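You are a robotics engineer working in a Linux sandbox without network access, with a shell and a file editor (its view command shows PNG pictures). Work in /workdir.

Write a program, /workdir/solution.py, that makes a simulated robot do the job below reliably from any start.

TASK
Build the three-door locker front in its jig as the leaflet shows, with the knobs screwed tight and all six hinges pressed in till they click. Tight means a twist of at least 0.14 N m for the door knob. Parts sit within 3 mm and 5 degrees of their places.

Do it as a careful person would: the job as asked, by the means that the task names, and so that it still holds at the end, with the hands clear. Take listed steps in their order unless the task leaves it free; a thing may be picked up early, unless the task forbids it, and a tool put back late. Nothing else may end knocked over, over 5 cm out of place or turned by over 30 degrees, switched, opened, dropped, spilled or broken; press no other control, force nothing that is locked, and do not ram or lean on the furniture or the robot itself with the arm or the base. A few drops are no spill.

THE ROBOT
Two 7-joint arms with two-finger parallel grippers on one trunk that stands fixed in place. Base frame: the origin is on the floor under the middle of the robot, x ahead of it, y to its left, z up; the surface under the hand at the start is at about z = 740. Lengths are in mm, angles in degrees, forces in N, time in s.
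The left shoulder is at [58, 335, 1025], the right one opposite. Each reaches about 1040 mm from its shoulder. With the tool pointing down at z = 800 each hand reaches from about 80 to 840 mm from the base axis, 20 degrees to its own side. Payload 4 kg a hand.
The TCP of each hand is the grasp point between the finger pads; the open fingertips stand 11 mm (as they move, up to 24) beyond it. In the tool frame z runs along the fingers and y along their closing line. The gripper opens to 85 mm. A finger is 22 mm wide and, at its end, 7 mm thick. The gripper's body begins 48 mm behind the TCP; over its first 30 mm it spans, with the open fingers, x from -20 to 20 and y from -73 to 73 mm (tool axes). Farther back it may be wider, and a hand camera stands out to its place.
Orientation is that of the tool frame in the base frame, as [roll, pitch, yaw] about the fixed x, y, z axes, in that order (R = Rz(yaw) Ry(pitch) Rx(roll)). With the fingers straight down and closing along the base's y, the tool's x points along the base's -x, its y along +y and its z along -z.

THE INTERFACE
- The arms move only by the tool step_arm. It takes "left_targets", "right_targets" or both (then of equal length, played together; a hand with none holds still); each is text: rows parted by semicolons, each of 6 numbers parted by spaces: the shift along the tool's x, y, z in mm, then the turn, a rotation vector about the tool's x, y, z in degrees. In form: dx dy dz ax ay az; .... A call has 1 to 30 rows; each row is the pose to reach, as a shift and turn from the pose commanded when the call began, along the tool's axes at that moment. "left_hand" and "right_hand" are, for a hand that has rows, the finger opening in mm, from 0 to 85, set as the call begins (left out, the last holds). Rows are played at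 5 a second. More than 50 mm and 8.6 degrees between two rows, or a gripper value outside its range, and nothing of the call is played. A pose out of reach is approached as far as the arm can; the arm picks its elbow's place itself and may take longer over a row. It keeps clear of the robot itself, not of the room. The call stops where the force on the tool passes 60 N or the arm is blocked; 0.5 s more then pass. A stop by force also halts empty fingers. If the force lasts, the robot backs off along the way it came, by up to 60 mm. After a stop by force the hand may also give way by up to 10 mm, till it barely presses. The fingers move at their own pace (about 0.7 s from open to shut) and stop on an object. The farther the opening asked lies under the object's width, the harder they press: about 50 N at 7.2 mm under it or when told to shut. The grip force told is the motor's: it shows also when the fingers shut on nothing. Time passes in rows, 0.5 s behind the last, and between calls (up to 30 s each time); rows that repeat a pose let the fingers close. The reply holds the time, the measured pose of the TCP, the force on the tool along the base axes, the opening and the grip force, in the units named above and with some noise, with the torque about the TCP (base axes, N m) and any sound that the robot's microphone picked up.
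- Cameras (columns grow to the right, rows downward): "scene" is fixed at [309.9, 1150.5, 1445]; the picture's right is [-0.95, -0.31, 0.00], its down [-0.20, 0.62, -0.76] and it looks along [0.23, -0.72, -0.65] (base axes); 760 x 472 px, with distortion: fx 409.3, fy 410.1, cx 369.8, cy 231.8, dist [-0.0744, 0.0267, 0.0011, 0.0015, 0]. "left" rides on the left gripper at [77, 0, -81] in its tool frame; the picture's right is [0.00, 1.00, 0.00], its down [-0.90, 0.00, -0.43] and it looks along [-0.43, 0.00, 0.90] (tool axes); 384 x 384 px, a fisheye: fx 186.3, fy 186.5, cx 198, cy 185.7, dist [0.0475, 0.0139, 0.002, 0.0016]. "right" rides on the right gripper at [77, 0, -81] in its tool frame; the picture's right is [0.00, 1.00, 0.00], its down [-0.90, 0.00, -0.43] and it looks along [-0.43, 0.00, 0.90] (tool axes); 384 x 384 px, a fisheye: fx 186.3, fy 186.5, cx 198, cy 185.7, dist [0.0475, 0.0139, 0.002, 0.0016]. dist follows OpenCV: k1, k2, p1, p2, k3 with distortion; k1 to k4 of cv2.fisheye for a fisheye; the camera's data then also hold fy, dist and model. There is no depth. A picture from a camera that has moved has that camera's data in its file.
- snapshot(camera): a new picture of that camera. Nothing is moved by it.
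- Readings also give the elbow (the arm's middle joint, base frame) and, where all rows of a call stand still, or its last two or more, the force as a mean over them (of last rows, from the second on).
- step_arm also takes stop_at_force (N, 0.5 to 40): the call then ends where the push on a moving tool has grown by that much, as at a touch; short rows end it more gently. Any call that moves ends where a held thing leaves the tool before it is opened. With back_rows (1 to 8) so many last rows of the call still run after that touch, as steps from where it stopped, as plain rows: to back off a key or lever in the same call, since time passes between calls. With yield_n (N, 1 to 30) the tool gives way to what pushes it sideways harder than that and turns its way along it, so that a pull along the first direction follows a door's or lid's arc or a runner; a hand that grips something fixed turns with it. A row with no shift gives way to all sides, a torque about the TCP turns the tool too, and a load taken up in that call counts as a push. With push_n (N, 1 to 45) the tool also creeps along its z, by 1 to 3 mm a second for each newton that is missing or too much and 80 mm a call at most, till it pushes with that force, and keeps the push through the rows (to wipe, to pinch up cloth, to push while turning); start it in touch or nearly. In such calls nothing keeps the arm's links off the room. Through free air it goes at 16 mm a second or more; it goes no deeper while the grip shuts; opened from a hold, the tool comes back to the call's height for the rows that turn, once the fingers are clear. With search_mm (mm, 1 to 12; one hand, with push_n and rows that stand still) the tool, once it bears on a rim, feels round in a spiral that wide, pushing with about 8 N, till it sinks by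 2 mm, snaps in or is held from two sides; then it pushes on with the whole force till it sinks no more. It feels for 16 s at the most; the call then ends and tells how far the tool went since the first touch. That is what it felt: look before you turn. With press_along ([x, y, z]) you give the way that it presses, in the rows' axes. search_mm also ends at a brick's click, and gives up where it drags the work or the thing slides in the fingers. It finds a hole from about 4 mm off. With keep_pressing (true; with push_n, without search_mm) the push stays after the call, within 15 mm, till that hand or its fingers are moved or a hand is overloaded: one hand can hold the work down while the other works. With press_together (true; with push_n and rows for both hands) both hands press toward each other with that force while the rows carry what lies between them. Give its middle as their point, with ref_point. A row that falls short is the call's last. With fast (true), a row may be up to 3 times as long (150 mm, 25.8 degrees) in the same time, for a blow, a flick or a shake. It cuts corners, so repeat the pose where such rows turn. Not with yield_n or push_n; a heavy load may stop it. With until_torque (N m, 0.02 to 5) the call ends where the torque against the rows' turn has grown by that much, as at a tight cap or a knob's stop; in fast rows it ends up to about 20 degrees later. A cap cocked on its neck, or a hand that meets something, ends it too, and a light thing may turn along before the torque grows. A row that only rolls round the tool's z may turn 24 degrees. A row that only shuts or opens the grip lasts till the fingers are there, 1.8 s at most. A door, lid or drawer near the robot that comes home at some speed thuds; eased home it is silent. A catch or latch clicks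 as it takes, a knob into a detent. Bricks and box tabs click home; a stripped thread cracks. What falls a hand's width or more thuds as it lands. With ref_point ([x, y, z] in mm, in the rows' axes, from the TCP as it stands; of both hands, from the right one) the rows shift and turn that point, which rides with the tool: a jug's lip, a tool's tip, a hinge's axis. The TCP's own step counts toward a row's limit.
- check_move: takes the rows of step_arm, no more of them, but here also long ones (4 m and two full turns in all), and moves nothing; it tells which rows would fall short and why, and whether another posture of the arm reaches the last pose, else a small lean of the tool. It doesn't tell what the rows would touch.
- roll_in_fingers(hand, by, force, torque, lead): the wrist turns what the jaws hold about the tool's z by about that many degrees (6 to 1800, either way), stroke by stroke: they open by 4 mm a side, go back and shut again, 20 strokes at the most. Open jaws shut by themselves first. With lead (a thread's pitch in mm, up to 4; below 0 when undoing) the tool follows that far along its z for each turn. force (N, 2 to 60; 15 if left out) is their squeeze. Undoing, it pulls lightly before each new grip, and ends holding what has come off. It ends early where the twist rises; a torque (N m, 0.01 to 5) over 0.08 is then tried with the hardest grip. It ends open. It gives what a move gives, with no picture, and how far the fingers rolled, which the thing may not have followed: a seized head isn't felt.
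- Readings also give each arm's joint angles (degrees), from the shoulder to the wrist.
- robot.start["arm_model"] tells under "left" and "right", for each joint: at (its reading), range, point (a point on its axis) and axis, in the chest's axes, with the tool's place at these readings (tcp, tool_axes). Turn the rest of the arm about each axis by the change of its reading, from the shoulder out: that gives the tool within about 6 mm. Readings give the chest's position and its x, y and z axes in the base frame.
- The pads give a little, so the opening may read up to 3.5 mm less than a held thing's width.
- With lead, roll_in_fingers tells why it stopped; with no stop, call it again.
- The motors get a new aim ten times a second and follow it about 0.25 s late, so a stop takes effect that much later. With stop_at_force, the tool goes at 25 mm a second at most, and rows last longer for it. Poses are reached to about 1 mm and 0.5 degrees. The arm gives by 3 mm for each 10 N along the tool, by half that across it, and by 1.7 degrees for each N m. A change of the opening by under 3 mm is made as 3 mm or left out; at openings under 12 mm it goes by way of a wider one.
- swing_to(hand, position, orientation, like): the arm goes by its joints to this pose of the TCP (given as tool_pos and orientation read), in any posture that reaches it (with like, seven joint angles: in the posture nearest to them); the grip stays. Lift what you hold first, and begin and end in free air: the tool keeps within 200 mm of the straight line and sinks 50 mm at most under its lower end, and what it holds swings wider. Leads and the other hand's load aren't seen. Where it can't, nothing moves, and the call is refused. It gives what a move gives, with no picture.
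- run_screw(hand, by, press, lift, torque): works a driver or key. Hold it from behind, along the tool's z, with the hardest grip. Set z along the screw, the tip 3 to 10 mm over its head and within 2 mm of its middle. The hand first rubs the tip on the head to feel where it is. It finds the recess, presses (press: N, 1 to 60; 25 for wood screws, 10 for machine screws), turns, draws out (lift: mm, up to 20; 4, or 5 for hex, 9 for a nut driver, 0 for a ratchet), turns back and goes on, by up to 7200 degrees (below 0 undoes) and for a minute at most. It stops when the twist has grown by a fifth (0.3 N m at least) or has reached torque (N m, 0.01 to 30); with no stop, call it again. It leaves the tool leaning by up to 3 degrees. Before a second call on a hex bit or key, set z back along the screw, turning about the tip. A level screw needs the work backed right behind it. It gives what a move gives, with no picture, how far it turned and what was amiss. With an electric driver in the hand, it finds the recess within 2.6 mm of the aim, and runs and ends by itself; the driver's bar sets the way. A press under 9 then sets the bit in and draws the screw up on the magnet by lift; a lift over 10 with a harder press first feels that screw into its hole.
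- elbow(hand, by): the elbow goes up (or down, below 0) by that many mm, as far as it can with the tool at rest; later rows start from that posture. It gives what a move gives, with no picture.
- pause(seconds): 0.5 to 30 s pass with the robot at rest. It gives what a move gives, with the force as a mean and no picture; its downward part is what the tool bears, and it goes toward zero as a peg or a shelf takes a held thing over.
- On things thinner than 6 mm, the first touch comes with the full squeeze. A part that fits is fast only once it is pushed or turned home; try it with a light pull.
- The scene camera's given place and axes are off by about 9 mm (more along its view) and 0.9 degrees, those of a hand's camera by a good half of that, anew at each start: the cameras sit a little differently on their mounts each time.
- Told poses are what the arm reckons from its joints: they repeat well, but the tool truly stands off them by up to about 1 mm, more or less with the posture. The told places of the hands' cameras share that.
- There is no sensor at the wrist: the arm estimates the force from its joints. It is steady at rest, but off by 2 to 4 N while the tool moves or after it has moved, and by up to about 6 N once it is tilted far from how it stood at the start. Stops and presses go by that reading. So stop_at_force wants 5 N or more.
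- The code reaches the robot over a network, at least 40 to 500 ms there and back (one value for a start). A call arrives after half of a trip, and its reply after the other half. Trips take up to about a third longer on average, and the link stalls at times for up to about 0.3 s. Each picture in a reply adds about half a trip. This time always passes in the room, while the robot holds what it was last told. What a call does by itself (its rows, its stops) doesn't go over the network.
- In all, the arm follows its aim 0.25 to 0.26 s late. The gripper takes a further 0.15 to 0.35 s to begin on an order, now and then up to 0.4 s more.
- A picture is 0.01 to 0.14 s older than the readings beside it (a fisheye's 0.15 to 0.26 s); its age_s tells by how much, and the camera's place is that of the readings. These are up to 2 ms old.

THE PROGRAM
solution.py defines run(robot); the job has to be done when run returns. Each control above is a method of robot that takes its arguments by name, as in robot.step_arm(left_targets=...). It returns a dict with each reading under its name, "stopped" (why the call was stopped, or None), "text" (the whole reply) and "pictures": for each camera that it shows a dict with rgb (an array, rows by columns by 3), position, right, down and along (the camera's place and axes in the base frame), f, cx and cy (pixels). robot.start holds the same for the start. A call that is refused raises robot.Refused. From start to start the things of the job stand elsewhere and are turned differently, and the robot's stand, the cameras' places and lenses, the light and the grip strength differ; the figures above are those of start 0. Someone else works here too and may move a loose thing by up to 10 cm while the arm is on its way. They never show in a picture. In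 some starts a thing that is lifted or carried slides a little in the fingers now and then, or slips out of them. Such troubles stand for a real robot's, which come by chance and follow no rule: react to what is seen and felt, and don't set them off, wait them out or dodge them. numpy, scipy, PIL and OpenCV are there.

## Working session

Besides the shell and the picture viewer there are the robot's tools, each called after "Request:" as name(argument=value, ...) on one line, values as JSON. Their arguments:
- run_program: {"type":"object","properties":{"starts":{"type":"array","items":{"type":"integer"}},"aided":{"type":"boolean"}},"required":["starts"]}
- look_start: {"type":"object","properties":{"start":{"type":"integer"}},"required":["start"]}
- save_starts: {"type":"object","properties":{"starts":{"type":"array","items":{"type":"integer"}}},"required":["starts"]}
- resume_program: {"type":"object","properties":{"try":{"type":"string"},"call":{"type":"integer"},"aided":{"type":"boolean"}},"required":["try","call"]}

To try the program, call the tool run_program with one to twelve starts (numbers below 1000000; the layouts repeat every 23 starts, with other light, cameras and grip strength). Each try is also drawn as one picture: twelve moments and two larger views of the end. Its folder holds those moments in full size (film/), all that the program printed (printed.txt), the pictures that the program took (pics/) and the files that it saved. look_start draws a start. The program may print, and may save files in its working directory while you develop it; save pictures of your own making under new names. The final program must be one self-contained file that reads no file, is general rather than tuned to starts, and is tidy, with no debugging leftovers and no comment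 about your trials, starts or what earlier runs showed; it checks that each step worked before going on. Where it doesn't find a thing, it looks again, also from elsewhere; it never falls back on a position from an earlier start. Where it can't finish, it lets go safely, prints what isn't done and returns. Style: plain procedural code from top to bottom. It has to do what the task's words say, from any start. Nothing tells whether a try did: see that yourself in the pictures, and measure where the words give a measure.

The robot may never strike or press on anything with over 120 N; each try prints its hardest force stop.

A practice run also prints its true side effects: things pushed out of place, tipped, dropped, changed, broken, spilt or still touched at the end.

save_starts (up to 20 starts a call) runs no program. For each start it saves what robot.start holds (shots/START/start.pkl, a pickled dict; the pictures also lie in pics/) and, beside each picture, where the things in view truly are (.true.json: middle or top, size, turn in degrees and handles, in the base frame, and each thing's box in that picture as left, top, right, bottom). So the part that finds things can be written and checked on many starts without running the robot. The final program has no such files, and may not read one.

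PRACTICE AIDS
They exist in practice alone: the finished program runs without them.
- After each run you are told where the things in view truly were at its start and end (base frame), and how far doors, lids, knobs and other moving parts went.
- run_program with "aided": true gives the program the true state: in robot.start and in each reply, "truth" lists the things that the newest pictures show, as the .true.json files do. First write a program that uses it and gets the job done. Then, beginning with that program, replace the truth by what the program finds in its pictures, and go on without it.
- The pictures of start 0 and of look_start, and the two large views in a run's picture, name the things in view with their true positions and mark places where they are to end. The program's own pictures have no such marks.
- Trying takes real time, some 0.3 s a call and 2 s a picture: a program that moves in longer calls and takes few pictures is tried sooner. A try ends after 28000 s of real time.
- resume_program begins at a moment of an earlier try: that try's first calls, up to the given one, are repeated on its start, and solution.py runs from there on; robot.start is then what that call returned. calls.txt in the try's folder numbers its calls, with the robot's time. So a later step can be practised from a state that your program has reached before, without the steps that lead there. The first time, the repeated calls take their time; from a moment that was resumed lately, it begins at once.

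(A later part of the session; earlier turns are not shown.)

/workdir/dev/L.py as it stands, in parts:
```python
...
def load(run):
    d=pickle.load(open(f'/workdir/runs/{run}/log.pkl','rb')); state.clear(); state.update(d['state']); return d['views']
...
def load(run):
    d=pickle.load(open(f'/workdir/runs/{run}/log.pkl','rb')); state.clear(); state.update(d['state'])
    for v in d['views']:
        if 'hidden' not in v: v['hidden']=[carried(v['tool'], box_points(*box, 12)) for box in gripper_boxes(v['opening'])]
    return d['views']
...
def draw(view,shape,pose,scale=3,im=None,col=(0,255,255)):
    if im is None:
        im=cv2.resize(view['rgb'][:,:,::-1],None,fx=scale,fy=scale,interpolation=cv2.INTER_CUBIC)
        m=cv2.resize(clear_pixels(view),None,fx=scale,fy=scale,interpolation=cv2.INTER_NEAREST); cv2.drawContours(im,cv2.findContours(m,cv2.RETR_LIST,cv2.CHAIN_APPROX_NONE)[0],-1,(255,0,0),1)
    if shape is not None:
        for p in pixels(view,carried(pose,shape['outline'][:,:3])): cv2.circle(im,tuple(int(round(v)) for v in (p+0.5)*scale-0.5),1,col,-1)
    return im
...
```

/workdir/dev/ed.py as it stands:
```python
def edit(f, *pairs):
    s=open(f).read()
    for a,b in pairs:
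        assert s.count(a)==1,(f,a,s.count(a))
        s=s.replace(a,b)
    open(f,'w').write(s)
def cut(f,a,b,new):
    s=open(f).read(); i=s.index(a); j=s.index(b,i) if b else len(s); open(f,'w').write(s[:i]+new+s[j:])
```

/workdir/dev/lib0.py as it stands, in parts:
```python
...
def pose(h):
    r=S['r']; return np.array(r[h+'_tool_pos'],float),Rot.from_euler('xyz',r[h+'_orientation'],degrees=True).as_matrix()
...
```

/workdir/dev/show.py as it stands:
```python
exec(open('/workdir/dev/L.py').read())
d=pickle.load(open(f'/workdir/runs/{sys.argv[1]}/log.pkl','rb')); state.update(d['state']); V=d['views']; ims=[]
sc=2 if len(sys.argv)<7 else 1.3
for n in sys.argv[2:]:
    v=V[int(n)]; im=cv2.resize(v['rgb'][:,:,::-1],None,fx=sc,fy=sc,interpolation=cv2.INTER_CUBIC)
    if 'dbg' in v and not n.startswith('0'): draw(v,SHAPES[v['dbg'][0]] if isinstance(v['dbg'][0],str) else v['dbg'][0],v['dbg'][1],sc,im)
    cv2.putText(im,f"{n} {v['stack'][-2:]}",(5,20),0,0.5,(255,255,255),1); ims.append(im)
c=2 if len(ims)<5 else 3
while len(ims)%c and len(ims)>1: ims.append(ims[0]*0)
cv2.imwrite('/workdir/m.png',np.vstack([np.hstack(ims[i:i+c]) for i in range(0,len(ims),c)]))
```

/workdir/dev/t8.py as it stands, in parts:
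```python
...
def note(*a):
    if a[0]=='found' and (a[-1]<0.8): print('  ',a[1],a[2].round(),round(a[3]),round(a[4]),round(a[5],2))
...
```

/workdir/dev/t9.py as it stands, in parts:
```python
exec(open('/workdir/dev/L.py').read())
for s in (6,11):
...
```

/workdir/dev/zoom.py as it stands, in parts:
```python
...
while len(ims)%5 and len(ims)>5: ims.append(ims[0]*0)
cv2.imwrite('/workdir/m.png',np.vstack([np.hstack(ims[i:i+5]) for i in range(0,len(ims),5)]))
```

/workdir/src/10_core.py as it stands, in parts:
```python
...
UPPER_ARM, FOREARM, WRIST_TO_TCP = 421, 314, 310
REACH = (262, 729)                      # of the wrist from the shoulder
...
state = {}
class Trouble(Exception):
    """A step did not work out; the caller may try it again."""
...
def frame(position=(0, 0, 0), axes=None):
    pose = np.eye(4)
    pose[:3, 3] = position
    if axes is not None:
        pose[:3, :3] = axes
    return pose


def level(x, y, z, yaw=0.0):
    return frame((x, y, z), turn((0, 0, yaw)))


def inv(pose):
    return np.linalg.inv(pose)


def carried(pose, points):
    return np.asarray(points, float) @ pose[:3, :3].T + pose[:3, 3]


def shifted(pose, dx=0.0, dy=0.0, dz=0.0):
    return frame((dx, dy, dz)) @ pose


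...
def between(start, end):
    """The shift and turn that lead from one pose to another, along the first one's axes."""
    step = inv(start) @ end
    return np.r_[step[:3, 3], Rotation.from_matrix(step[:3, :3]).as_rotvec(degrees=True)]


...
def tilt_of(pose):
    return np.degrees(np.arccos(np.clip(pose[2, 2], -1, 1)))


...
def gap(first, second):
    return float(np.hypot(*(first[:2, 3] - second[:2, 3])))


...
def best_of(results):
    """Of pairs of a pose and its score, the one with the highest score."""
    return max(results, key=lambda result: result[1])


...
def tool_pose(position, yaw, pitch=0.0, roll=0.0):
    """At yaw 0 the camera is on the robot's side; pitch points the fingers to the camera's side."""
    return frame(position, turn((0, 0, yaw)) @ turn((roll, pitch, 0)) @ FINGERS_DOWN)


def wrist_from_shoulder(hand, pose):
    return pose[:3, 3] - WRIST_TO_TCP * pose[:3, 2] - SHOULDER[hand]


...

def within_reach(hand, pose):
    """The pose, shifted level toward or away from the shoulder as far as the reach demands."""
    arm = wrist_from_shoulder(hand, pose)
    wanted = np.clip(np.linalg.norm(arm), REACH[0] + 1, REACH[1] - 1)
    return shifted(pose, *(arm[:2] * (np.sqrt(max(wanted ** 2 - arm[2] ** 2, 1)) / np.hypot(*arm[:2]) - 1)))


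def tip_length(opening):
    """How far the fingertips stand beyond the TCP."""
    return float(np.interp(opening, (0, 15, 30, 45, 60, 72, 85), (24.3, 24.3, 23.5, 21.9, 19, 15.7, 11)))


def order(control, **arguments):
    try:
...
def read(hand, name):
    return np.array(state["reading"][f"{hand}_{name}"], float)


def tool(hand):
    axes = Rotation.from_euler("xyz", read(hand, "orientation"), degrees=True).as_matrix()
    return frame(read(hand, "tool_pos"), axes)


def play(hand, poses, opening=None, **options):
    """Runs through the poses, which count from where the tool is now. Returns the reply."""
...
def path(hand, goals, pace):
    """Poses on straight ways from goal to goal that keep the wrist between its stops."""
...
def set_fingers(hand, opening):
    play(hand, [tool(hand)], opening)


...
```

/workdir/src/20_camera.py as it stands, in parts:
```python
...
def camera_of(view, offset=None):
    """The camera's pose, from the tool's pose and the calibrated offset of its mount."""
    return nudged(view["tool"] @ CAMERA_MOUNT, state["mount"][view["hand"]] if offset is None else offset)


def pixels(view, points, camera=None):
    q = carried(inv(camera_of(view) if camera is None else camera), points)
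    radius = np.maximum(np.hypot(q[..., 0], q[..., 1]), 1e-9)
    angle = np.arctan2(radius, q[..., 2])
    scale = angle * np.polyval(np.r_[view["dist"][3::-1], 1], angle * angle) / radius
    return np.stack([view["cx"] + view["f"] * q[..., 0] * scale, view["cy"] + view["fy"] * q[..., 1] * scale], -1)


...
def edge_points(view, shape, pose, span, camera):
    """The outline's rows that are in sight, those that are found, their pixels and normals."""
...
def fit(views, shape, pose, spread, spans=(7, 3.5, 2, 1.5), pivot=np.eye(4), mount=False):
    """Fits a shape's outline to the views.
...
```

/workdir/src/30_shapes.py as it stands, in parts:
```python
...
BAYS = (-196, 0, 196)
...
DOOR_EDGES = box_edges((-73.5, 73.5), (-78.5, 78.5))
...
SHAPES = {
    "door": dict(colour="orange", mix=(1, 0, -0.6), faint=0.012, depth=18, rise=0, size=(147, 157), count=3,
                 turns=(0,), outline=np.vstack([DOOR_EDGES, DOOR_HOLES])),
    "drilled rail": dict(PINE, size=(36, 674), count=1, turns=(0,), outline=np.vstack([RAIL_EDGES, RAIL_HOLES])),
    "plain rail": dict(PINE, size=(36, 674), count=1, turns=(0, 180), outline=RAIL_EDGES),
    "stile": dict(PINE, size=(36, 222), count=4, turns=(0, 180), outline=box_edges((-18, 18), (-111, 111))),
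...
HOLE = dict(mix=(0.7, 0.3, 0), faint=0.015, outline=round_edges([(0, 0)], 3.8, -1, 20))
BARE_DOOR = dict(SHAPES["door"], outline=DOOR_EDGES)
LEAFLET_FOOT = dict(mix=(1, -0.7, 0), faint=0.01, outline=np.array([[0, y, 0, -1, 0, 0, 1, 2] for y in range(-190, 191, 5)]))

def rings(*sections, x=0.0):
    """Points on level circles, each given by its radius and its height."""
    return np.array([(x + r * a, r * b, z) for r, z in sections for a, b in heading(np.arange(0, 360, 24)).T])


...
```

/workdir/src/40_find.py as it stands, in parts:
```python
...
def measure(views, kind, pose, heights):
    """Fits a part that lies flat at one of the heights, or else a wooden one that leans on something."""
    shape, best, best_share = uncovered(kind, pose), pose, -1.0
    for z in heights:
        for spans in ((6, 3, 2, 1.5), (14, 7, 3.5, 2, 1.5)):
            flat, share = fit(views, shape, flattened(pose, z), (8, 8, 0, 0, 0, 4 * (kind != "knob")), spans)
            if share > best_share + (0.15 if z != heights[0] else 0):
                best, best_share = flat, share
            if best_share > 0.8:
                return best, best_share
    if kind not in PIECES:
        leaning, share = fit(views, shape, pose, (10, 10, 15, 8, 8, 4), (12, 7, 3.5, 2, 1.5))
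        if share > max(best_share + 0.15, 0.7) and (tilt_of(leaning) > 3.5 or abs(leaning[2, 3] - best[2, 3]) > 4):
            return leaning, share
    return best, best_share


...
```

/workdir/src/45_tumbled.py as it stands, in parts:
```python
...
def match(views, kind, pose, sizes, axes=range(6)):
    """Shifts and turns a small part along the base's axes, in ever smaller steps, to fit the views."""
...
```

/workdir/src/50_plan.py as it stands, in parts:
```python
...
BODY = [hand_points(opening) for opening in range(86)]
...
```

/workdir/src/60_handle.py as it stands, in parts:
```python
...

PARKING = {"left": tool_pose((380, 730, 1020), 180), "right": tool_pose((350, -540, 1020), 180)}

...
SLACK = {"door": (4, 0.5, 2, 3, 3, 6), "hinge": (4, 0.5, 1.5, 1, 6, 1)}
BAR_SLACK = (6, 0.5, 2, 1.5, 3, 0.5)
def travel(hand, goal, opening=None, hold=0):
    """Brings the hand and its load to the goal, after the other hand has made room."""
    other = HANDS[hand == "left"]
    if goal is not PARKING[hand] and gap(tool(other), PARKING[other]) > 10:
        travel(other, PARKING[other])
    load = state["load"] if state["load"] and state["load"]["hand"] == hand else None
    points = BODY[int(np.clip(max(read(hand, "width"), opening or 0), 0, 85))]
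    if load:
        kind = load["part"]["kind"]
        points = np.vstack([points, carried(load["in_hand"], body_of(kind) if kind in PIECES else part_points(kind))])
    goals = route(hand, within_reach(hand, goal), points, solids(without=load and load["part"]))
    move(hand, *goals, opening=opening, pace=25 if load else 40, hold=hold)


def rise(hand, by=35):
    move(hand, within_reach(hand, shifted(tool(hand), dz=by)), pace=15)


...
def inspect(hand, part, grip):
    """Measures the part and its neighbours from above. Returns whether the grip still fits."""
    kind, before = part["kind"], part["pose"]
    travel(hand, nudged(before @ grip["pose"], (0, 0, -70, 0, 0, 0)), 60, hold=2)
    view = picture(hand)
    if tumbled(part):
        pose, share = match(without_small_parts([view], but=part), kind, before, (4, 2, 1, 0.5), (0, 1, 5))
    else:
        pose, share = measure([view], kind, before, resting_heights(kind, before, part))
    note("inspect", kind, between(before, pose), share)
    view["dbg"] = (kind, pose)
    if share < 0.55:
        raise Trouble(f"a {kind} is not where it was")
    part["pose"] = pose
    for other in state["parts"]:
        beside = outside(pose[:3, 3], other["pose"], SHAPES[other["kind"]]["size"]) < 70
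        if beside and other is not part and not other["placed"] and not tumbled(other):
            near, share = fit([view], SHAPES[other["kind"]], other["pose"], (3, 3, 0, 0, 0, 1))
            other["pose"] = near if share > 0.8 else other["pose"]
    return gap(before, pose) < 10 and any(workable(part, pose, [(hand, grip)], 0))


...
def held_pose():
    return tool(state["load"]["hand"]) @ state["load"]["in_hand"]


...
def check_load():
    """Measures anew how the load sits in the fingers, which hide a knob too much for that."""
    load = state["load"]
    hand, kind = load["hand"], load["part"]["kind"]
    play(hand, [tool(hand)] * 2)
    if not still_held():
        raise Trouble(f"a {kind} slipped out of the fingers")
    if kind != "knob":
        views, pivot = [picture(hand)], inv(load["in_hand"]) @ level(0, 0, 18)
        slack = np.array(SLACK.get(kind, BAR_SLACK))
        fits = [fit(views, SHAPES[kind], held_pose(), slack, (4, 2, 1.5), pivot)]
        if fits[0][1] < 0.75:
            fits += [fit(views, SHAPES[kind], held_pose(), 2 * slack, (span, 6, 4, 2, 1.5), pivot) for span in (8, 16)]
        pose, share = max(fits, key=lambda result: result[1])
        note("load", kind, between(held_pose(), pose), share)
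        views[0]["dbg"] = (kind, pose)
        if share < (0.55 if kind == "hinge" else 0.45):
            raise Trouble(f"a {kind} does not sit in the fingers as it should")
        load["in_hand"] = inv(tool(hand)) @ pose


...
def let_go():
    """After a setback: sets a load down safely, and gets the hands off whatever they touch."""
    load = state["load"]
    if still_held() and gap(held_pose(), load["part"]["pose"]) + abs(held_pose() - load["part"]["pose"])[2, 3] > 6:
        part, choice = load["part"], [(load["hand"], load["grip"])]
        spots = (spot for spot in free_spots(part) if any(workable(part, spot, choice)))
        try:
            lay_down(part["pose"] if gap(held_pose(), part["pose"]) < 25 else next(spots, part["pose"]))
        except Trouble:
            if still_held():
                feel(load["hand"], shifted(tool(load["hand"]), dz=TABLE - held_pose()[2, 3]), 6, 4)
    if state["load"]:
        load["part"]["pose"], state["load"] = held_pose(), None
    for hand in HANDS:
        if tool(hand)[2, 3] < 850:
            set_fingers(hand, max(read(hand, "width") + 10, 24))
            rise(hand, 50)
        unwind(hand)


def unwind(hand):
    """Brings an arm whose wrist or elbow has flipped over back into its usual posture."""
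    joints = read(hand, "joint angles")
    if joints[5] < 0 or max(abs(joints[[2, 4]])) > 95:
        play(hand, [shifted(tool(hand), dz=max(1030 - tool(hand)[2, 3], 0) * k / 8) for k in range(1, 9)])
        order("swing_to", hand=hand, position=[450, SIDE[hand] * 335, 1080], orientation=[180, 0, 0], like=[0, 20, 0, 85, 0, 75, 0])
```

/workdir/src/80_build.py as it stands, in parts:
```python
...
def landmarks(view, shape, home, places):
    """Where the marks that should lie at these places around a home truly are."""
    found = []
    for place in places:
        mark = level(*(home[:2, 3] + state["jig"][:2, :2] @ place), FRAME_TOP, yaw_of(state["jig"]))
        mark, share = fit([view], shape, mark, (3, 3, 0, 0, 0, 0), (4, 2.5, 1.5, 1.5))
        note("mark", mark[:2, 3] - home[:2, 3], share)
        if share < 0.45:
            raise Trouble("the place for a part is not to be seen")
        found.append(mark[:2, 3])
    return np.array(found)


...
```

```bash
cd /workdir; cat > dev/joints.py <<'EOF'
import re,sys,glob,numpy as np
for f in sys.argv[1:]:
    last={}
    for l in open(f):
        m=re.match(r'(\d+) t\d+ (\S+) (\w+) (\w) \[(.*?)\] \[(.*?)\] r(\d+) J\[(.*?)\] E\[(.*?)\]',l)
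        if not m: continue
        J=np.array(m[8].split(),float); h=m[4]
        bad=J[1]<6 or abs(J[0])>100
        if bad and not last.get(h,(0,))[0]:
            if h in last: print('  before',last[h][1])
            print(f.split('/')[1],l.split(' E[')[0])
        last[h]=(bad,l.split(' E[')[0])
EOF
python3 dev/joints.py runs/022*/moves.txt runs/017*/moves.txt | cut -c1-170 | head -70
```

```text
  before 340 t981 travel/move step r [323.6 -13.8 811.4] [-143.   -0.    0.] r428 J[ 72.  36.  32. 112. -29.  40.  15.]
022_start11 342 t987 travel/move step r [ 351.  -540.5 1020.2] [-180.    0.    0.] r470 J[ 86. -18. 109. 104.  18.  71.  19.]
  before 476 t1167 rise/move step r [392.2 -67.4 806.6] [-210.   30.   -0.] r402 J[ 94.  47.  51. 118. -13.  25. -73.]
022_start13 477 t1172 travel/move step r [ 351.1 -539.5 1021.9] [-180.   -0.    0.] r471 J[ 91. -56.  67. 103.  51. 101. -25.]
  before 174 t304 rise/move step l [ 505.  -298.3  804.5] [180.  41.  -4.] r702 J[ 79.  75.  36.  39.   6.  60. -75.]
017_start2 175 t310 travel/move step l [ 415.   417.1 1020. ] [180.  13.  -1.] r422 J[ 44.  -0.  61. 113.  -3.  54.  18.]
  before 327 t1055 travel/move step l [291.2 494.3 917.7] [214.  -0.   0.] r348 J[-47.   8. -13. 125.   2.  47.  -1.]
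017_start9 329 t1058 travel/move step l [286.5 271.5 917.5] [164.  -0.  -0.] r313 J[-20.   3. -36. 132.   3.  46.  -2.]
  before 332 t1067 travel/move step r [302.2 -36.1 916.4] [-129.   -0.   -0.] r437 J[ 20.  25. -42. 108.  20.  54. -20.]
017_start9 334 t1071 travel/move step r [ 288.  -272.4  917.3] [-164.    0.    0.] r311 J[-15.   2. -29. 132.   2.  46.   0.]
```

```bash
cd /workdir; grep -n -B12 -A14 -m1 "SETBACK" runs/022_start17/notes.txt | cut -c1-200; cat > dev/t10.py <<'EOF'
exec(open('/workdir/dev/L.py').read())
ims=[]
def add(run,n,kind=None,pose=None):
    V=load(run); v=V[n]
    if pose is None: kind,pose=v['dbg']
    else: pose=pose()
    sh=SHAPES[kind]; im=draw(v,None,None,2)
    s,f,at,nn=edge_points(v,sh,pose,1.5,camera_of(v))
    for p in pixels(v,carried(pose,s[:,:3])): cv2.circle(im,tuple(int(round(q)) for q in (p+.5)*2-.5),1,(0,0,255),-1)
    for p in at: cv2.circle(im,tuple(int(round(q)) for q in (p+.5)*2-.5),1,(0,255,0),-1)
    print(run,n,[(int((s[:,7]==g).sum()),int((f[:,7]==g).sum())) for g in range(3)])
    ims.append(im)
add('022_start11',81,'door',lambda: state['jig']@level(0.7,197,18))
add('022_start13',104)
cv2.imwrite('/workdir/m.png',np.hstack(ims))
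EOF
python3 dev/t10.py
```

```text
128-[331 t752 v97] inspect door [-0.04  0.8   0.    0.    0.    0.05] 0.98
129-[334 t759 v97] take door [-0.34  0.11  0.2   0.1   0.1  -0.18] 4.6
130-[337 t763 v98] load door [-0.05  0.31 -0.45 -0.38 -0.3  -0.05] 0.97
131-[340 t770 v99] load door [ 0.83 -0.94  3.01 -1.26 -0.11 -1.03] 0.63
132-[344 t778 v99] down [-0.06  0.9  15.66  0.06  0.1   0.14]
133-[345 t784 v99] search [-1.38  3.45  6.82 -0.13 -0.1  -0.06]
134-[349 t788 v100] load door [ 0.62 -0.58 -0.23 -0.22 -1.58  0.01] 0.52
135-[351 t792 v100] down [ 1.31  0.35 20.08  0.22 -0.17  0.49]
136-[352 t798 v100] search [ 2.42  2.2   6.18  0.13 -0.67  0.47]
137-[356 t802 v101] load door [-0.77 -0.4   2.72 -1.38 -0.67 -0.79] 0.53
138-[358 t806 v101] down [-0.01 -0.58 20.58 -0.19  0.09 -0.66]
139-[359 t825 v101] search [-1.86  2.12  7.39 -0.37 -0.81 -1.21]
140:[361 t827 v101] SETBACK a door does not go into its place
141-[362 t830 v101] FAILED MOVE [542.2, 244.5, 811.6] [-177.4, -3.3, 91.0] F [-0.1, 0.3, -0.7] M [0.04, 0.41, 0.08] w 0.00 ['stopped in row 5 (left hand): the held thing left the tool; the commanded p
142-[362 t830 v101] [ 28.7  43.9  28.2  92.9 -20.8  51.9 -84.5] goal [376.28 487.55 805.14] [272.04   3.39  -2.7 ] 2
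143-[372 t847 v105] examined door [664.24 162.04] [661.95 160.9  776.98] 7.74 0.77
144-[372 t847 v105] step door relay left 0 [661.95 160.9 ] [421.24 177.04] 0.00
145-[374 t854 v106] inspect door [ -0.08  -0.1  -10.06  -0.02   7.74  -0.01] 0.30
146-[374 t854 v106] SETBACK a door is not where it was
147-[382 t868 v110] examined door [667.24 162.04] [662.15 161.   776.91] 7.70 0.77
148-[382 t868 v110] step door relay left 0 [662.15 161.  ] [421.24 177.04] 0.00
149-[384 t875 v111] inspect door [-0.43  1.23 -9.94 -0.25  7.7   0.03] 0.44
150-[384 t875 v111] SETBACK a door is not where it was
151-[392 t890 v115] examined door [667.24 162.04] [662.04 160.64 777.27] 7.65 0.78
152-[392 t890 v115] step door relay left 0 [662.04 160.64] [421.24 177.04] 0.00
153-[394 t897 v116] inspect door [ -0.27  -0.87 -10.33  -0.1    7.65   0.02] 0.42
154-[394 t897 v116] SETBACK a door is not where it was
022_start11 81 [(75, 68), (79, 79), (12, 12)]
022_start13 104 [(73, 71), (49, 49), (17, 5)]
```

View /workdir/m.png

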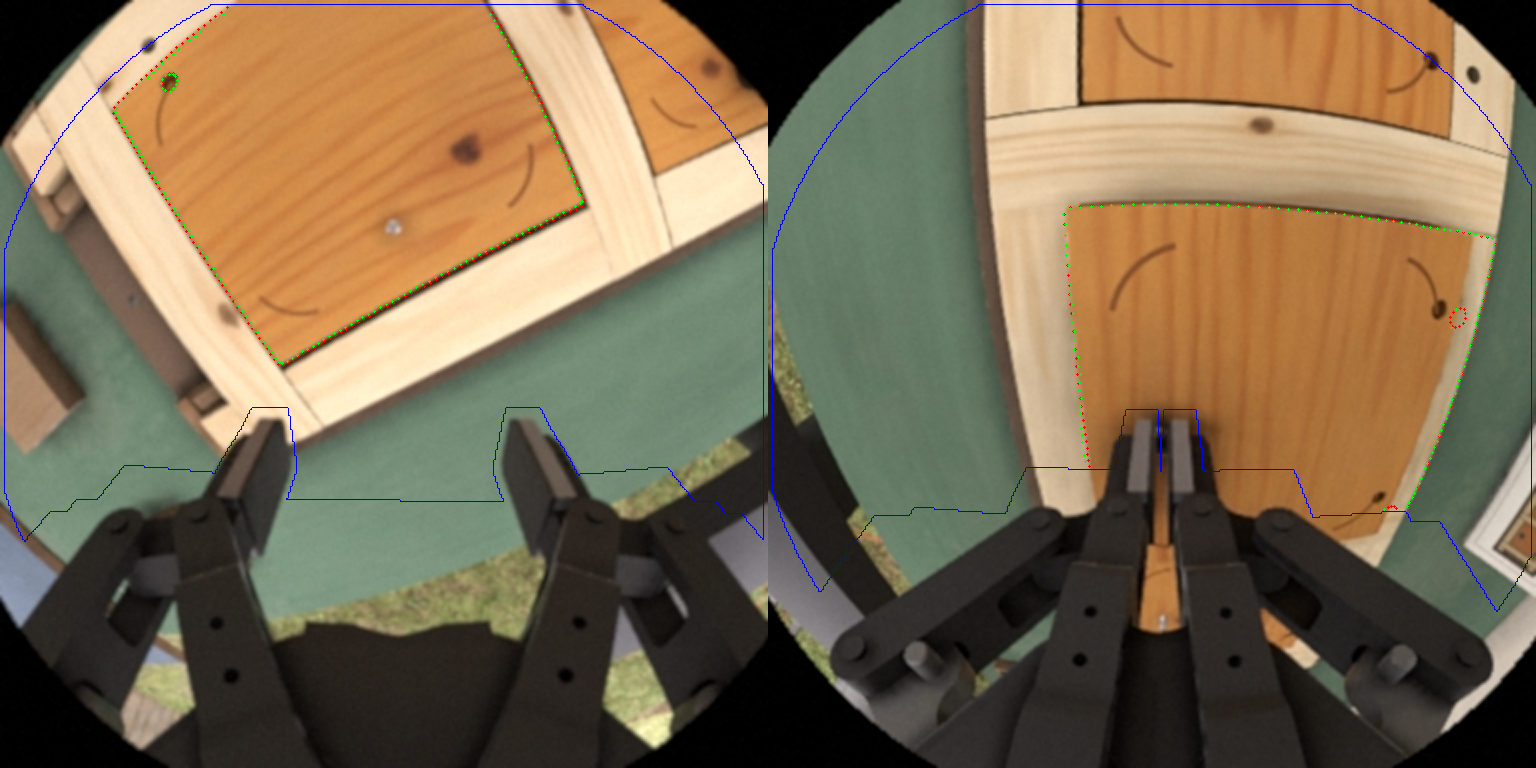

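```bash
cd /workdir; python3 dev/show.py 022_start17 98 99 100 106; sed -n '/^33[4-9] \|^34[0-5] /p' runs/022_start17/moves.txt | sed 's/J\[.*\] F/F/' | cut -c1-150
```

```text
334 t759 carry_out/grasp step l [624.2 640.3 805.1] [267.   0.  -0.] r650 F[-1.7  0.5  0.6] w4.6 
335 t762 carry_out/lift step l [623.8 640.2 834.9] [267.  -0.   0.] r654 F[-0.1  0.1 -3.7] w4.6 
336 t763 carry_out/lift step l [623.8 640.2 834.5] [267.  -0.   0.] r654 F[-0.1  0.2 -3.6] w4.6 
338 t769 travel/move step l [603.7 158.6 826.9] [270.   0.  -0.] r587 F[ 0.3 -0.8 -1.9] w4.9 
339 t770 carry_out/lower_into step l [603.6 158.9 826.6] [270.   0.  -1.] r588 F[ 0.1 -0.7 -2.1] w4.9 
341 t773 lower_into/move step l [603.7 157.6 812.3] [271.   2.  -0.] r586 F[ 0.9  0.4 -1.9] w4.6 
342 t774 lower_into/move step l [603.8 157.4 812. ] [271.   2.  -0.] r588 F[ 1.1 -0.1 -2.1] w4.6 
343 t776 lower_into/move step l [603.8 158.4 811.3] [272.   2.  -1.] r590 F[ 1.   0.  -3.1] w4.6 
344 t778 carry_out/lower_into step l [603.7 158.6 805.6] [271.   2.  -1.] r587 F[ 0.9  0.8 -0.4] w4.6 ["stopped in row 6 (left hand): the force on the
345 t784 carry_out/lower_into step l [602.3 161.4 796.6] [271.   2.  -0.] r582 F[ 0.9 -0.8  0.9] w4.6 ['the left tool went since the first touch: [-1.
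```

View /workdir/m.png

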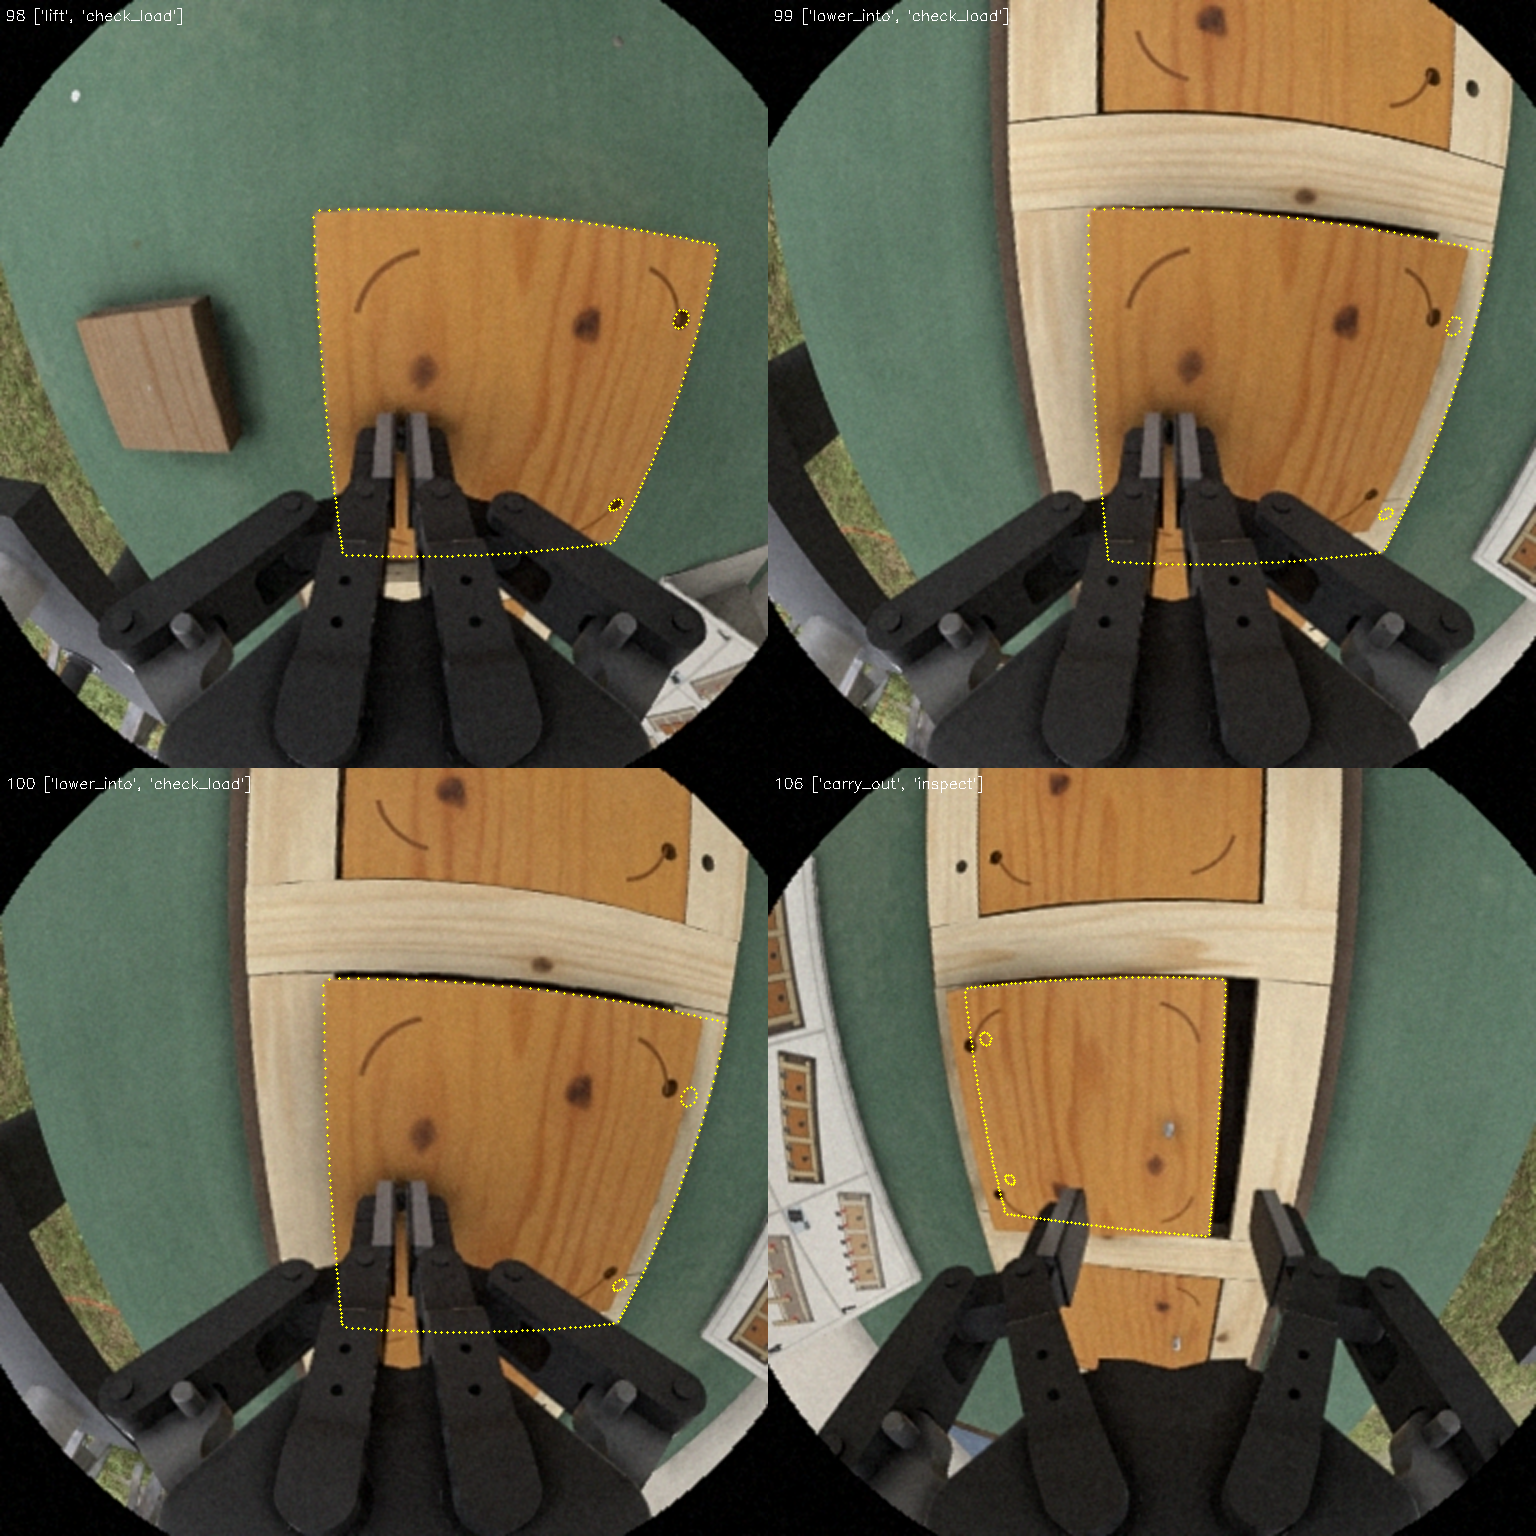

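```bash
cd /workdir; cat > dev/t11.py <<'EOF'
exec(open('/workdir/dev/L.py').read())
mixes=[(1,0,-0.6),(1,-0.6,-0.9),(1,-0.4,-1.2)]
for run in ('017_start0','017_start2','017_start3','017_start6','017_start9','022_start11','022_start13','022_start17'):
    V=load(run); first=None
    for v in V:
        if 'check_load' in v['stack'] and v.get('dbg',[0])[0]=='door':
            if 'lift' in v['stack']: first=inv(v['tool'])@v['dbg'][1]
            start=v['tool']@first; pivot=inv(first)@level(0,0,18); o=f"{run} {v['n']} {v['stack'][-2][:4]}"
            for mix in mixes:
                sh=dict(SHAPES['door'],mix=mix); slack=np.array(SLACK['door'])
                fits=[fit([v],sh,start,slack,(4,2,1.5),pivot)]
                if fits[0][1]<0.85: fits+=[fit([v],sh,start,2*slack,(span,6,4,2,1.5),pivot) for span in (8,16)]
                p,s=best_of(fits); d=between(start,p); o+=f" | z{d[2]:5.1f} a{d[3]:5.1f} b{d[4]:5.1f} s{s:.2f}"
            if 'lift' not in v['stack']: print(o)
EOF
python3 dev/t11.py
```

```text
Traceback (most recent call last):
  File "/workdir/dev/t11.py", line 8, in <module>
    start=v['tool']@first; pivot=inv(first)@level(0,0,18); o=f"{run} {v['n']} {v['stack'][-2][:4]}"
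          ~~~~~~~~~^~~~~~
ValueError: matmul: Input operand 1 does not have enough dimensions (has 0, gufunc core with signature (n?,k),(k,m?)->(n?,m?) requires 1)
```

```bash
cd /workdir; sed -i "s/if 'lift' in v\['stack'\]: first/if 'lower_into' not in v['stack']: first/; s/if 'lift' not in v\['stack'\]: print/if 'lower_into' in v['stack']: print/" dev/t11.py; python3 dev/t11.py
```

```text
017_start0 55 lowe | z  0.7 a -0.0 b  1.0 s0.86 | z -0.3 a  0.1 b  0.2 s0.98 | z -0.3 a  0.1 b  0.1 s0.98
017_start0 60 lowe | z  0.4 a -0.1 b  0.6 s0.92 | z -0.5 a  0.2 b  0.2 s0.96 | z -0.6 a  0.2 b  0.1 s0.96
017_start0 65 lowe | z  0.4 a -0.2 b -0.8 s0.51 | z -0.4 a -0.0 b -0.3 s0.97 | z -0.4 a -0.0 b -0.3 s0.97
017_start2 75 lowe | z  0.3 a -0.3 b  0.2 s0.75 | z -0.5 a  0.0 b  0.1 s0.97 | z -0.5 a  0.0 b  0.1 s0.97
017_start2 80 lowe | z  0.1 a  0.0 b  0.3 s0.84 | z -0.7 a  0.2 b -0.0 s0.97 | z -0.7 a  0.2 b -0.0 s0.97
017_start2 85 lowe | z  0.3 a  0.1 b  0.3 s0.78 | z -0.3 a  0.0 b  0.2 s0.98 | z -0.3 a  0.0 b  0.2 s0.98
017_start3 55 lowe | z  0.2 a  0.1 b  0.1 s0.89 | z -0.4 a  0.1 b  0.1 s0.97 | z -0.4 a  0.1 b  0.1 s0.97
017_start3 60 lowe | z -0.2 a -0.1 b -0.5 s0.79 | z -0.4 a -0.0 b -0.0 s0.97 | z -0.4 a -0.0 b -0.0 s0.97
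017_start3 65 lowe | z  0.6 a -0.2 b  0.6 s0.83 | z -0.4 a -0.0 b  0.1 s0.97 | z -0.3 a -0.0 b  0.1 s0.97
017_start6 56 lowe | z  0.4 a  0.1 b  0.7 s0.85 | z -0.2 a  0.1 b  0.5 s0.98 | z -0.2 a  0.1 b  0.5 s0.98
017_start6 61 lowe | z  0.8 a -0.2 b  1.1 s0.85 | z -0.1 a -0.1 b  0.5 s0.98 | z -0.1 a -0.0 b  0.4 s0.98
017_start6 66 lowe | z -0.0 a -0.0 b  0.3 s0.78 | z -0.2 a  0.0 b  0.3 s0.98 | z -0.2 a  0.0 b  0.3 s0.98
017_start9 58 lowe | z -0.1 a  0.1 b  0.3 s0.82 | z -0.4 a -0.0 b  0.2 s0.98 | z -0.5 a -0.0 b  0.1 s0.98
017_start9 63 lowe | z -1.1 a  0.2 b -0.8 s0.87 | z -0.5 a  0.1 b  0.1 s0.92 | z -0.5 a  0.1 b  0.2 s0.92
017_start9 68 lowe | z -0.8 a  0.2 b -0.2 s0.87 | z -0.5 a  0.1 b  0.4 s0.97 | z -0.4 a  0.1 b  0.4 s0.97
022_start11 61 lowe | z  0.4 a -0.9 b -0.5 s0.64 | z -0.6 a -0.1 b -0.3 s0.97 | z -0.6 a -0.1 b -0.3 s0.97
022_start11 66 lowe | z -0.5 a -0.2 b -0.1 s0.83 | z -0.5 a -0.2 b  0.0 s0.97 | z -0.4 a -0.2 b  0.1 s0.97
022_start11 71 lowe | z -0.2 a  0.1 b  0.1 s0.89 | z -0.4 a  0.2 b  0.2 s0.92 | z -0.4 a  0.2 b  0.3 s0.92
022_start13 94 lowe | z -0.9 a  0.7 b -1.1 s0.82 | z -0.4 a  0.2 b  0.2 s0.97 | z -0.4 a  0.2 b  0.2 s0.97
022_start13 99 lowe | z  0.4 a -0.0 b  0.7 s0.92 | z -0.0 a -0.1 b  0.6 s0.97 | z -0.1 a -0.1 b  0.5 s0.94
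022_start13 104 lowe | z -1.2 a  0.1 b  0.5 s0.43 | z -7.9 a -0.1 b  3.8 s0.98 | z -7.9 a -0.1 b  3.9 s0.98
022_start13 108 lowe | z -0.1 a -0.3 b -0.4 s0.79 | z -0.1 a -0.2 b  0.3 s0.98 | z -0.2 a -0.2 b  0.3 s0.98
022_start17 89 lowe | z -1.3 a -0.2 b -2.4 s0.84 | z -0.3 a -0.2 b  0.0 s0.97 | z -0.3 a -0.2 b  0.1 s0.97
022_start17 94 lowe | z  0.8 a  0.4 b -0.7 s0.47 | z -0.3 a -0.1 b -0.2 s0.97 | z -0.3 a -0.1 b -0.1 s0.92
022_start17 99 lowe | z  3.0 a -1.3 b -0.1 s0.63 | z -7.1 a -0.0 b  2.5 s0.91 | z -7.1 a -0.1 b  2.5 s0.90
022_start17 100 lowe | z -3.8 a -3.0 b  0.5 s0.78 | z -4.9 a -2.6 b  0.3 s0.87 | z -5.2 a -2.7 b -0.1 s0.92
022_start17 101 lowe | z  4.4 a -2.9 b -3.9 s0.57 | z -5.8 a -2.1 b  0.9 s0.90 | z -5.9 a -2.0 b  0.9 s0.90
```

```bash
cd /workdir; python3 - <<'EOF'
import sys; sys.path.insert(0,'/workdir/dev')
from ed import *
edit('src/30_shapes.py',('mix=(1, 0, -0.6), faint=0.012, depth','mix=(1, -0.6, -0.9), faint=0.012, depth'),
('BARE_DOOR = dict(SHAPES["door"], outline=DOOR_EDGES)','BARE_DOOR = dict(SHAPES["door"], mix=(1, 0, -0.6), outline=DOOR_EDGES)'))
EOF
cat > dev/t11.py <<'EOF'
exec(open('/workdir/dev/L.py').read())
mixes=[(1,0,-0.6),(1,-0.6,-0.9)]
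import collections
R=collections.defaultdict(list)
for run in ('017_start0','017_start2','017_start3','017_start6','017_start9','022_start11','022_start13','022_start17'):
    V=load(run)
    for i,v in enumerate(V):
        k=None
        if v.get('dbg',[0])[0]=='door' and ('inspect' in v['stack'] or 'check_seat' in v['stack']): k=v['stack'][-2] if 'check_seat' in v['stack'] else 'inspect'; p0=v['dbg'][1]
        if 'true_seat' in v['stack'] and i+1<len(V) and V[i+1].get('dbg',[0])[0]=='knob':
            k='stud'; p0=min((state['jig']@level(0,y,18) for y in BAYS),key=lambda p:gap(p,camera_of(v)))
        if k:
            r=[fit([v],dict(SHAPES['door'],mix=m),p0,(3,3,5,3,3,1) if k=='check_seat' else (3,3,0,0,0,1)) for m in mixes]
            R[k].append(np.r_[r[0][1],r[1][1],between(r[0][0],r[1][0]),between(p0,r[1][0])[2:5]])
for k,a in R.items():
    a=np.array(a); a=a[a[:,1]>0.5] if k=='inspect' else a; print(k,len(a),'\n min',a.min(0),'\n mean',a.mean(0),'\n max',a.max(0))
V=load('022_start17')
for n in (106,111,116):
    p,s=measure([V[n]],'door',V[n-1 if 'dbg' in V[n-1] else n-2]['dbg'][1],[767]); print(n,p[:3,3],tilt_of(p),s)
EOF
python3 dev/t11.py
```

```text
inspect 28 
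 min [ 0.93  0.81 -0.04 -0.14  0.   -0.    0.   -0.06  0.   -0.    0.  ] 
 mean [ 0.98  0.93  0.02 -0.02  0.   -0.    0.   -0.01  0.   -0.    0.  ] 
 max [0.98 0.98 0.15 0.12 0.   0.   0.   0.06 0.   0.   0.  ]
check_seat 23 
 min [ 0.63  0.58 -1.26 -1.85 -0.3  -1.83 -1.74 -0.45 -0.3  -1.83 -1.74] 
 mean [ 0.92  0.76  0.08  0.03  1.72  0.04 -0.04  0.08  1.72  0.04 -0.04] 
 max [0.99 0.92 1.32 1.13 3.69 2.48 1.15 0.87 3.68 2.48 1.15]
stud 22 
 min [ 0.51  0.41 -0.85 -1.17  0.    0.    0.   -0.86  0.    0.    0.  ] 
 mean [ 0.81  0.68  0.36  0.12  0.    0.    0.   -0.02  0.    0.    0.  ] 
 max [0.97 0.97 0.92 1.12 0.   0.   0.   0.8  0.   0.   0.  ]
106 [662.52 161.19 775.99] 7.9562122948441925 0.869059829059829
111 [662.41 161.03 776.7 ] 7.50094515441681 0.8946218487394959
116 [662.4  161.33 775.91] 7.828635766073847 0.8720634920634921
```

```bash
cd /workdir; cat > /tmp/p3.py <<'EOF'
import sys; sys.path.insert(0,'/workdir/dev')
from ed import *
edit('src/30_shapes.py',('''mix=(1, -0.6, -0.9), faint=0.012, depth=18, rise=0, size=(147, 157), count=3,
                 turns=(0,), outline''','''mix=(1, 0, -0.6), faint=0.012, depth=18, rise=0, size=(147, 157), count=3,
                 mix_aloft=(1, -0.6, -0.9), turns=(0,), outline'''),
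('BARE_DOOR = dict(SHAPES["door"], mix=(1, 0, -0.6), outline=DOOR_EDGES)','BARE_DOOR = dict(SHAPES["door"], outline=DOOR_EDGES)'),
('''def rings(''','''def aloft(shape):
    """The shape as it stands out best over the pine frame."""
    return dict(shape, mix=shape.get("mix_aloft", shape["mix"]))


def rings('''))
edit('src/40_find.py',('leaning, share = fit(views, shape, pose,','leaning, share = fit(views, aloft(shape), pose,'))
edit('src/60_handle.py',('''        slack = np.array(SLACK.get(kind, BAR_SLACK))
        fits = [fit(views, SHAPES[kind], held_pose(), slack, (4, 2, 1.5), pivot)]
        if fits[0][1] < 0.75:
            fits += [fit(views, SHAPES[kind], held_pose(), 2 * slack, (span, 6, 4, 2, 1.5), pivot) for span in (8, 16)]
        pose, share = max(fits, key=lambda result: result[1])
''','''        shape, slack = aloft(SHAPES[kind]), np.array(SLACK.get(kind, BAR_SLACK))
        fits = [fit(views, shape, held_pose(), slack, (4, 2, 1.5), pivot)]
        if fits[0][1] < 0.82:
            fits += [fit(views, shape, held_pose(), 2 * slack, (span, 6, 4, 2, 1.5), pivot) for span in (8, 16)]
        pose, share = best_of(fits)
'''),('if share < (0.55 if kind == "hinge" else 0.45):','if share < 0.55:'),
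('PARKING = {"left": tool_pose((380, 730, 1020), 180), "right": tool_pose((350, -540, 1020), 180)}',
 'PARKING = {"left": tool_pose((400, 730, 950), 180), "right": tool_pose((420, -580, 950), 180)}'),
('''    points = BODY[int(np.clip(max(read''','''    if not load:
        unwind(hand)
    points = BODY[int(np.clip(max(read'''),
('''            set_fingers(hand, max(read(hand, "width") + 10, 24))
            rise(hand, 50)
        unwind(hand)
''','''            set_fingers(hand, max(read(hand, "width") + 10, 24))
            play(hand, [shifted(tool(hand), dz=10 * k) for k in range(1, 6)])
'''),
('''    """Brings an arm whose wrist or elbow has flipped over back into its usual posture."""
    joints = read(hand, "joint angles")
    if joints[5] < 0 or max(abs(joints[[2, 4]])) > 95:
''','''    """Brings an arm whose shoulder, elbow or wrist has flipped over back into its usual posture."""
    joints = read(hand, "joint angles")
    if min(joints[[1, 5]]) < -2 or abs(joints[0]) > 125 or max(abs(joints[[2, 4]])) > 95:
        note("UNWIND", hand, joints)
'''))
cut('src/10_core.py','def within_reach','def tip_length','''def within_reach(hand, pose):
    """The pose, shifted level toward or away from the shoulder as far as the reach demands.

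    It also keeps the upper arm from standing upright, where the shoulder would flip over.
    """
    arm = wrist_from_shoulder(hand, pose)
    near, far = np.sqrt(np.maximum(np.square((REACH[0] + 1, REACH[1] - 1)) - arm[2] ** 2, 1))
    near = max(near, np.sqrt(max(FOREARM ** 2 - (UPPER_ARM - arm[2]) ** 2, 0)) + 30)
    radius = np.hypot(*arm[:2])
    return shifted(pose, *(arm[:2] * (np.clip(radius, near, far) / radius - 1)))


''')
edit('src/80_build.py',('''        if share < 0.45:
            raise Trouble("the door for a knob''','''        if share < 0.3:
            raise Trouble("the door for a knob'''))
EOF
python3 /tmp/p3.py; python3 - <<'EOF'
import re,glob,numpy as np
A={'l':[],'r':[]}
for f in glob.glob('/workdir/runs/017*/moves.txt')+['/workdir/runs/022_start17/moves.txt']:
    for l in open(f):
        m=re.match(r'(\d+) t\d+ (\S+) (\w+) (\w) \[(.*?)\] \[(.*?)\] r(\d+) J\[(.*?)\] E\[(.*?)\]',l)
        if m: A[m[4]].append(np.array(m[8].split(),float))
for h in A: print(h,np.percentile(A[h],[0,1,50,99,100],axis=0).round())
EOF
grep -h "mark \|verify" runs/022*/notes.txt | awk '$NF<0.62' | cut -c1-120; grep -h "askew\|stays\|pressed" runs/022_start13/notes.txt | cut -c1-110
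```

```text
l [[ -79.    0.  -64.    1.  -81.   10. -128.]
 [ -65.   14.  -52.   16.  -61.   14. -101.]
 [  -2.   50.   -1.   72.    0.   61.   -1.]
 [  79.   79.   72.  134.   48.  118.  143.]
 [  90.   88.   82.  140.   54.  118.  170.]]
r [[ -76.    2.  -78.   16.  -46.  -20. -170.]
 [ -68.    9.  -70.   18.  -45.   11. -160.]
 [  18.   55.  -10.   71.    9.   63.   -6.]
 [  85.   88.   64.  127.   50.   86.  142.]
 [  86.   91.   68.  132.   62.   90.  150.]]
[91 t155 v32] mark [93.    0.34] 0.59
[111 t191 v37] mark [93.    0.98] 0.60
[145 t266 v44] mark [93.    0.66] 0.58
[189 t349 v53] mark [93.    0.76] 0.61
[567 t1496 v163] askew -2.36 -2.31
[575 t1509 v164] pressed -0.80 -2.40 [-19.1   4.3  45.3] heard: snap
[577 t1511 v164] stays heard: snap
[591 t1533 v167] askew -2.73 -2.60
[599 t1546 v168] pressed -0.80 -2.30 [-19.4   7.5  45.3] heard: snap
[601 t1548 v168] stays heard: snap
[640 t1627 v179] askew -0.96 -0.52
[648 t1643 v180] pressed -1.20 -2.80 [-15.6 -11.9  44.6] heard: snap
[650 t1646 v180] stays heard: snap
[689 t1725 v193] askew 0.20 0.19
[696 t1736 v194] pressed -0.90 -2.40 [-18.5   1.5  45.8] heard: snap
[698 t1739 v194] stays heard: snap
[736 t1809 v207] askew -3.28 -3.41
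[744 t1822 v208] pressed -1.10 -2.40 [-18.4  -0.4  44.4] heard: snap
[746 t1825 v208] stays heard: snap
[785 t1900 v221] askew -0.25 -0.40
[792 t1911 v222] pressed -0.90 -2.30 [-19.9  -4.3  45.2] heard: snap
[794 t1914 v222] stays heard: snap
[799 t1931 v222] pressed -2.10 -2.40 [-17.3 -11.8  45.2] 
[801 t1934 v222] stays 
[806 t1952 v222] pressed -2.20 -2.40 [-17.8   7.4  45. ] 
[808 t1955 v222] stays 
[811 t1962 v222] pressed -2.20 -2.40 [-17.8   5.   44. ] 
[813 t1965 v222] stays 
[816 t1973 v222] pressed -2.10 -2.30 [-19.    1.4  44.8] 
[818 t1975 v222] stays 
[821 t1983 v222] pressed -2.10 -2.30 [-18.7   0.1  44.6] 
[823 t1985 v222] stays 
[826 t1993 v222] pressed -2.20 -2.40 [-18.9  -3.9  44.9] 
[828 t1995 v222] stays 
```

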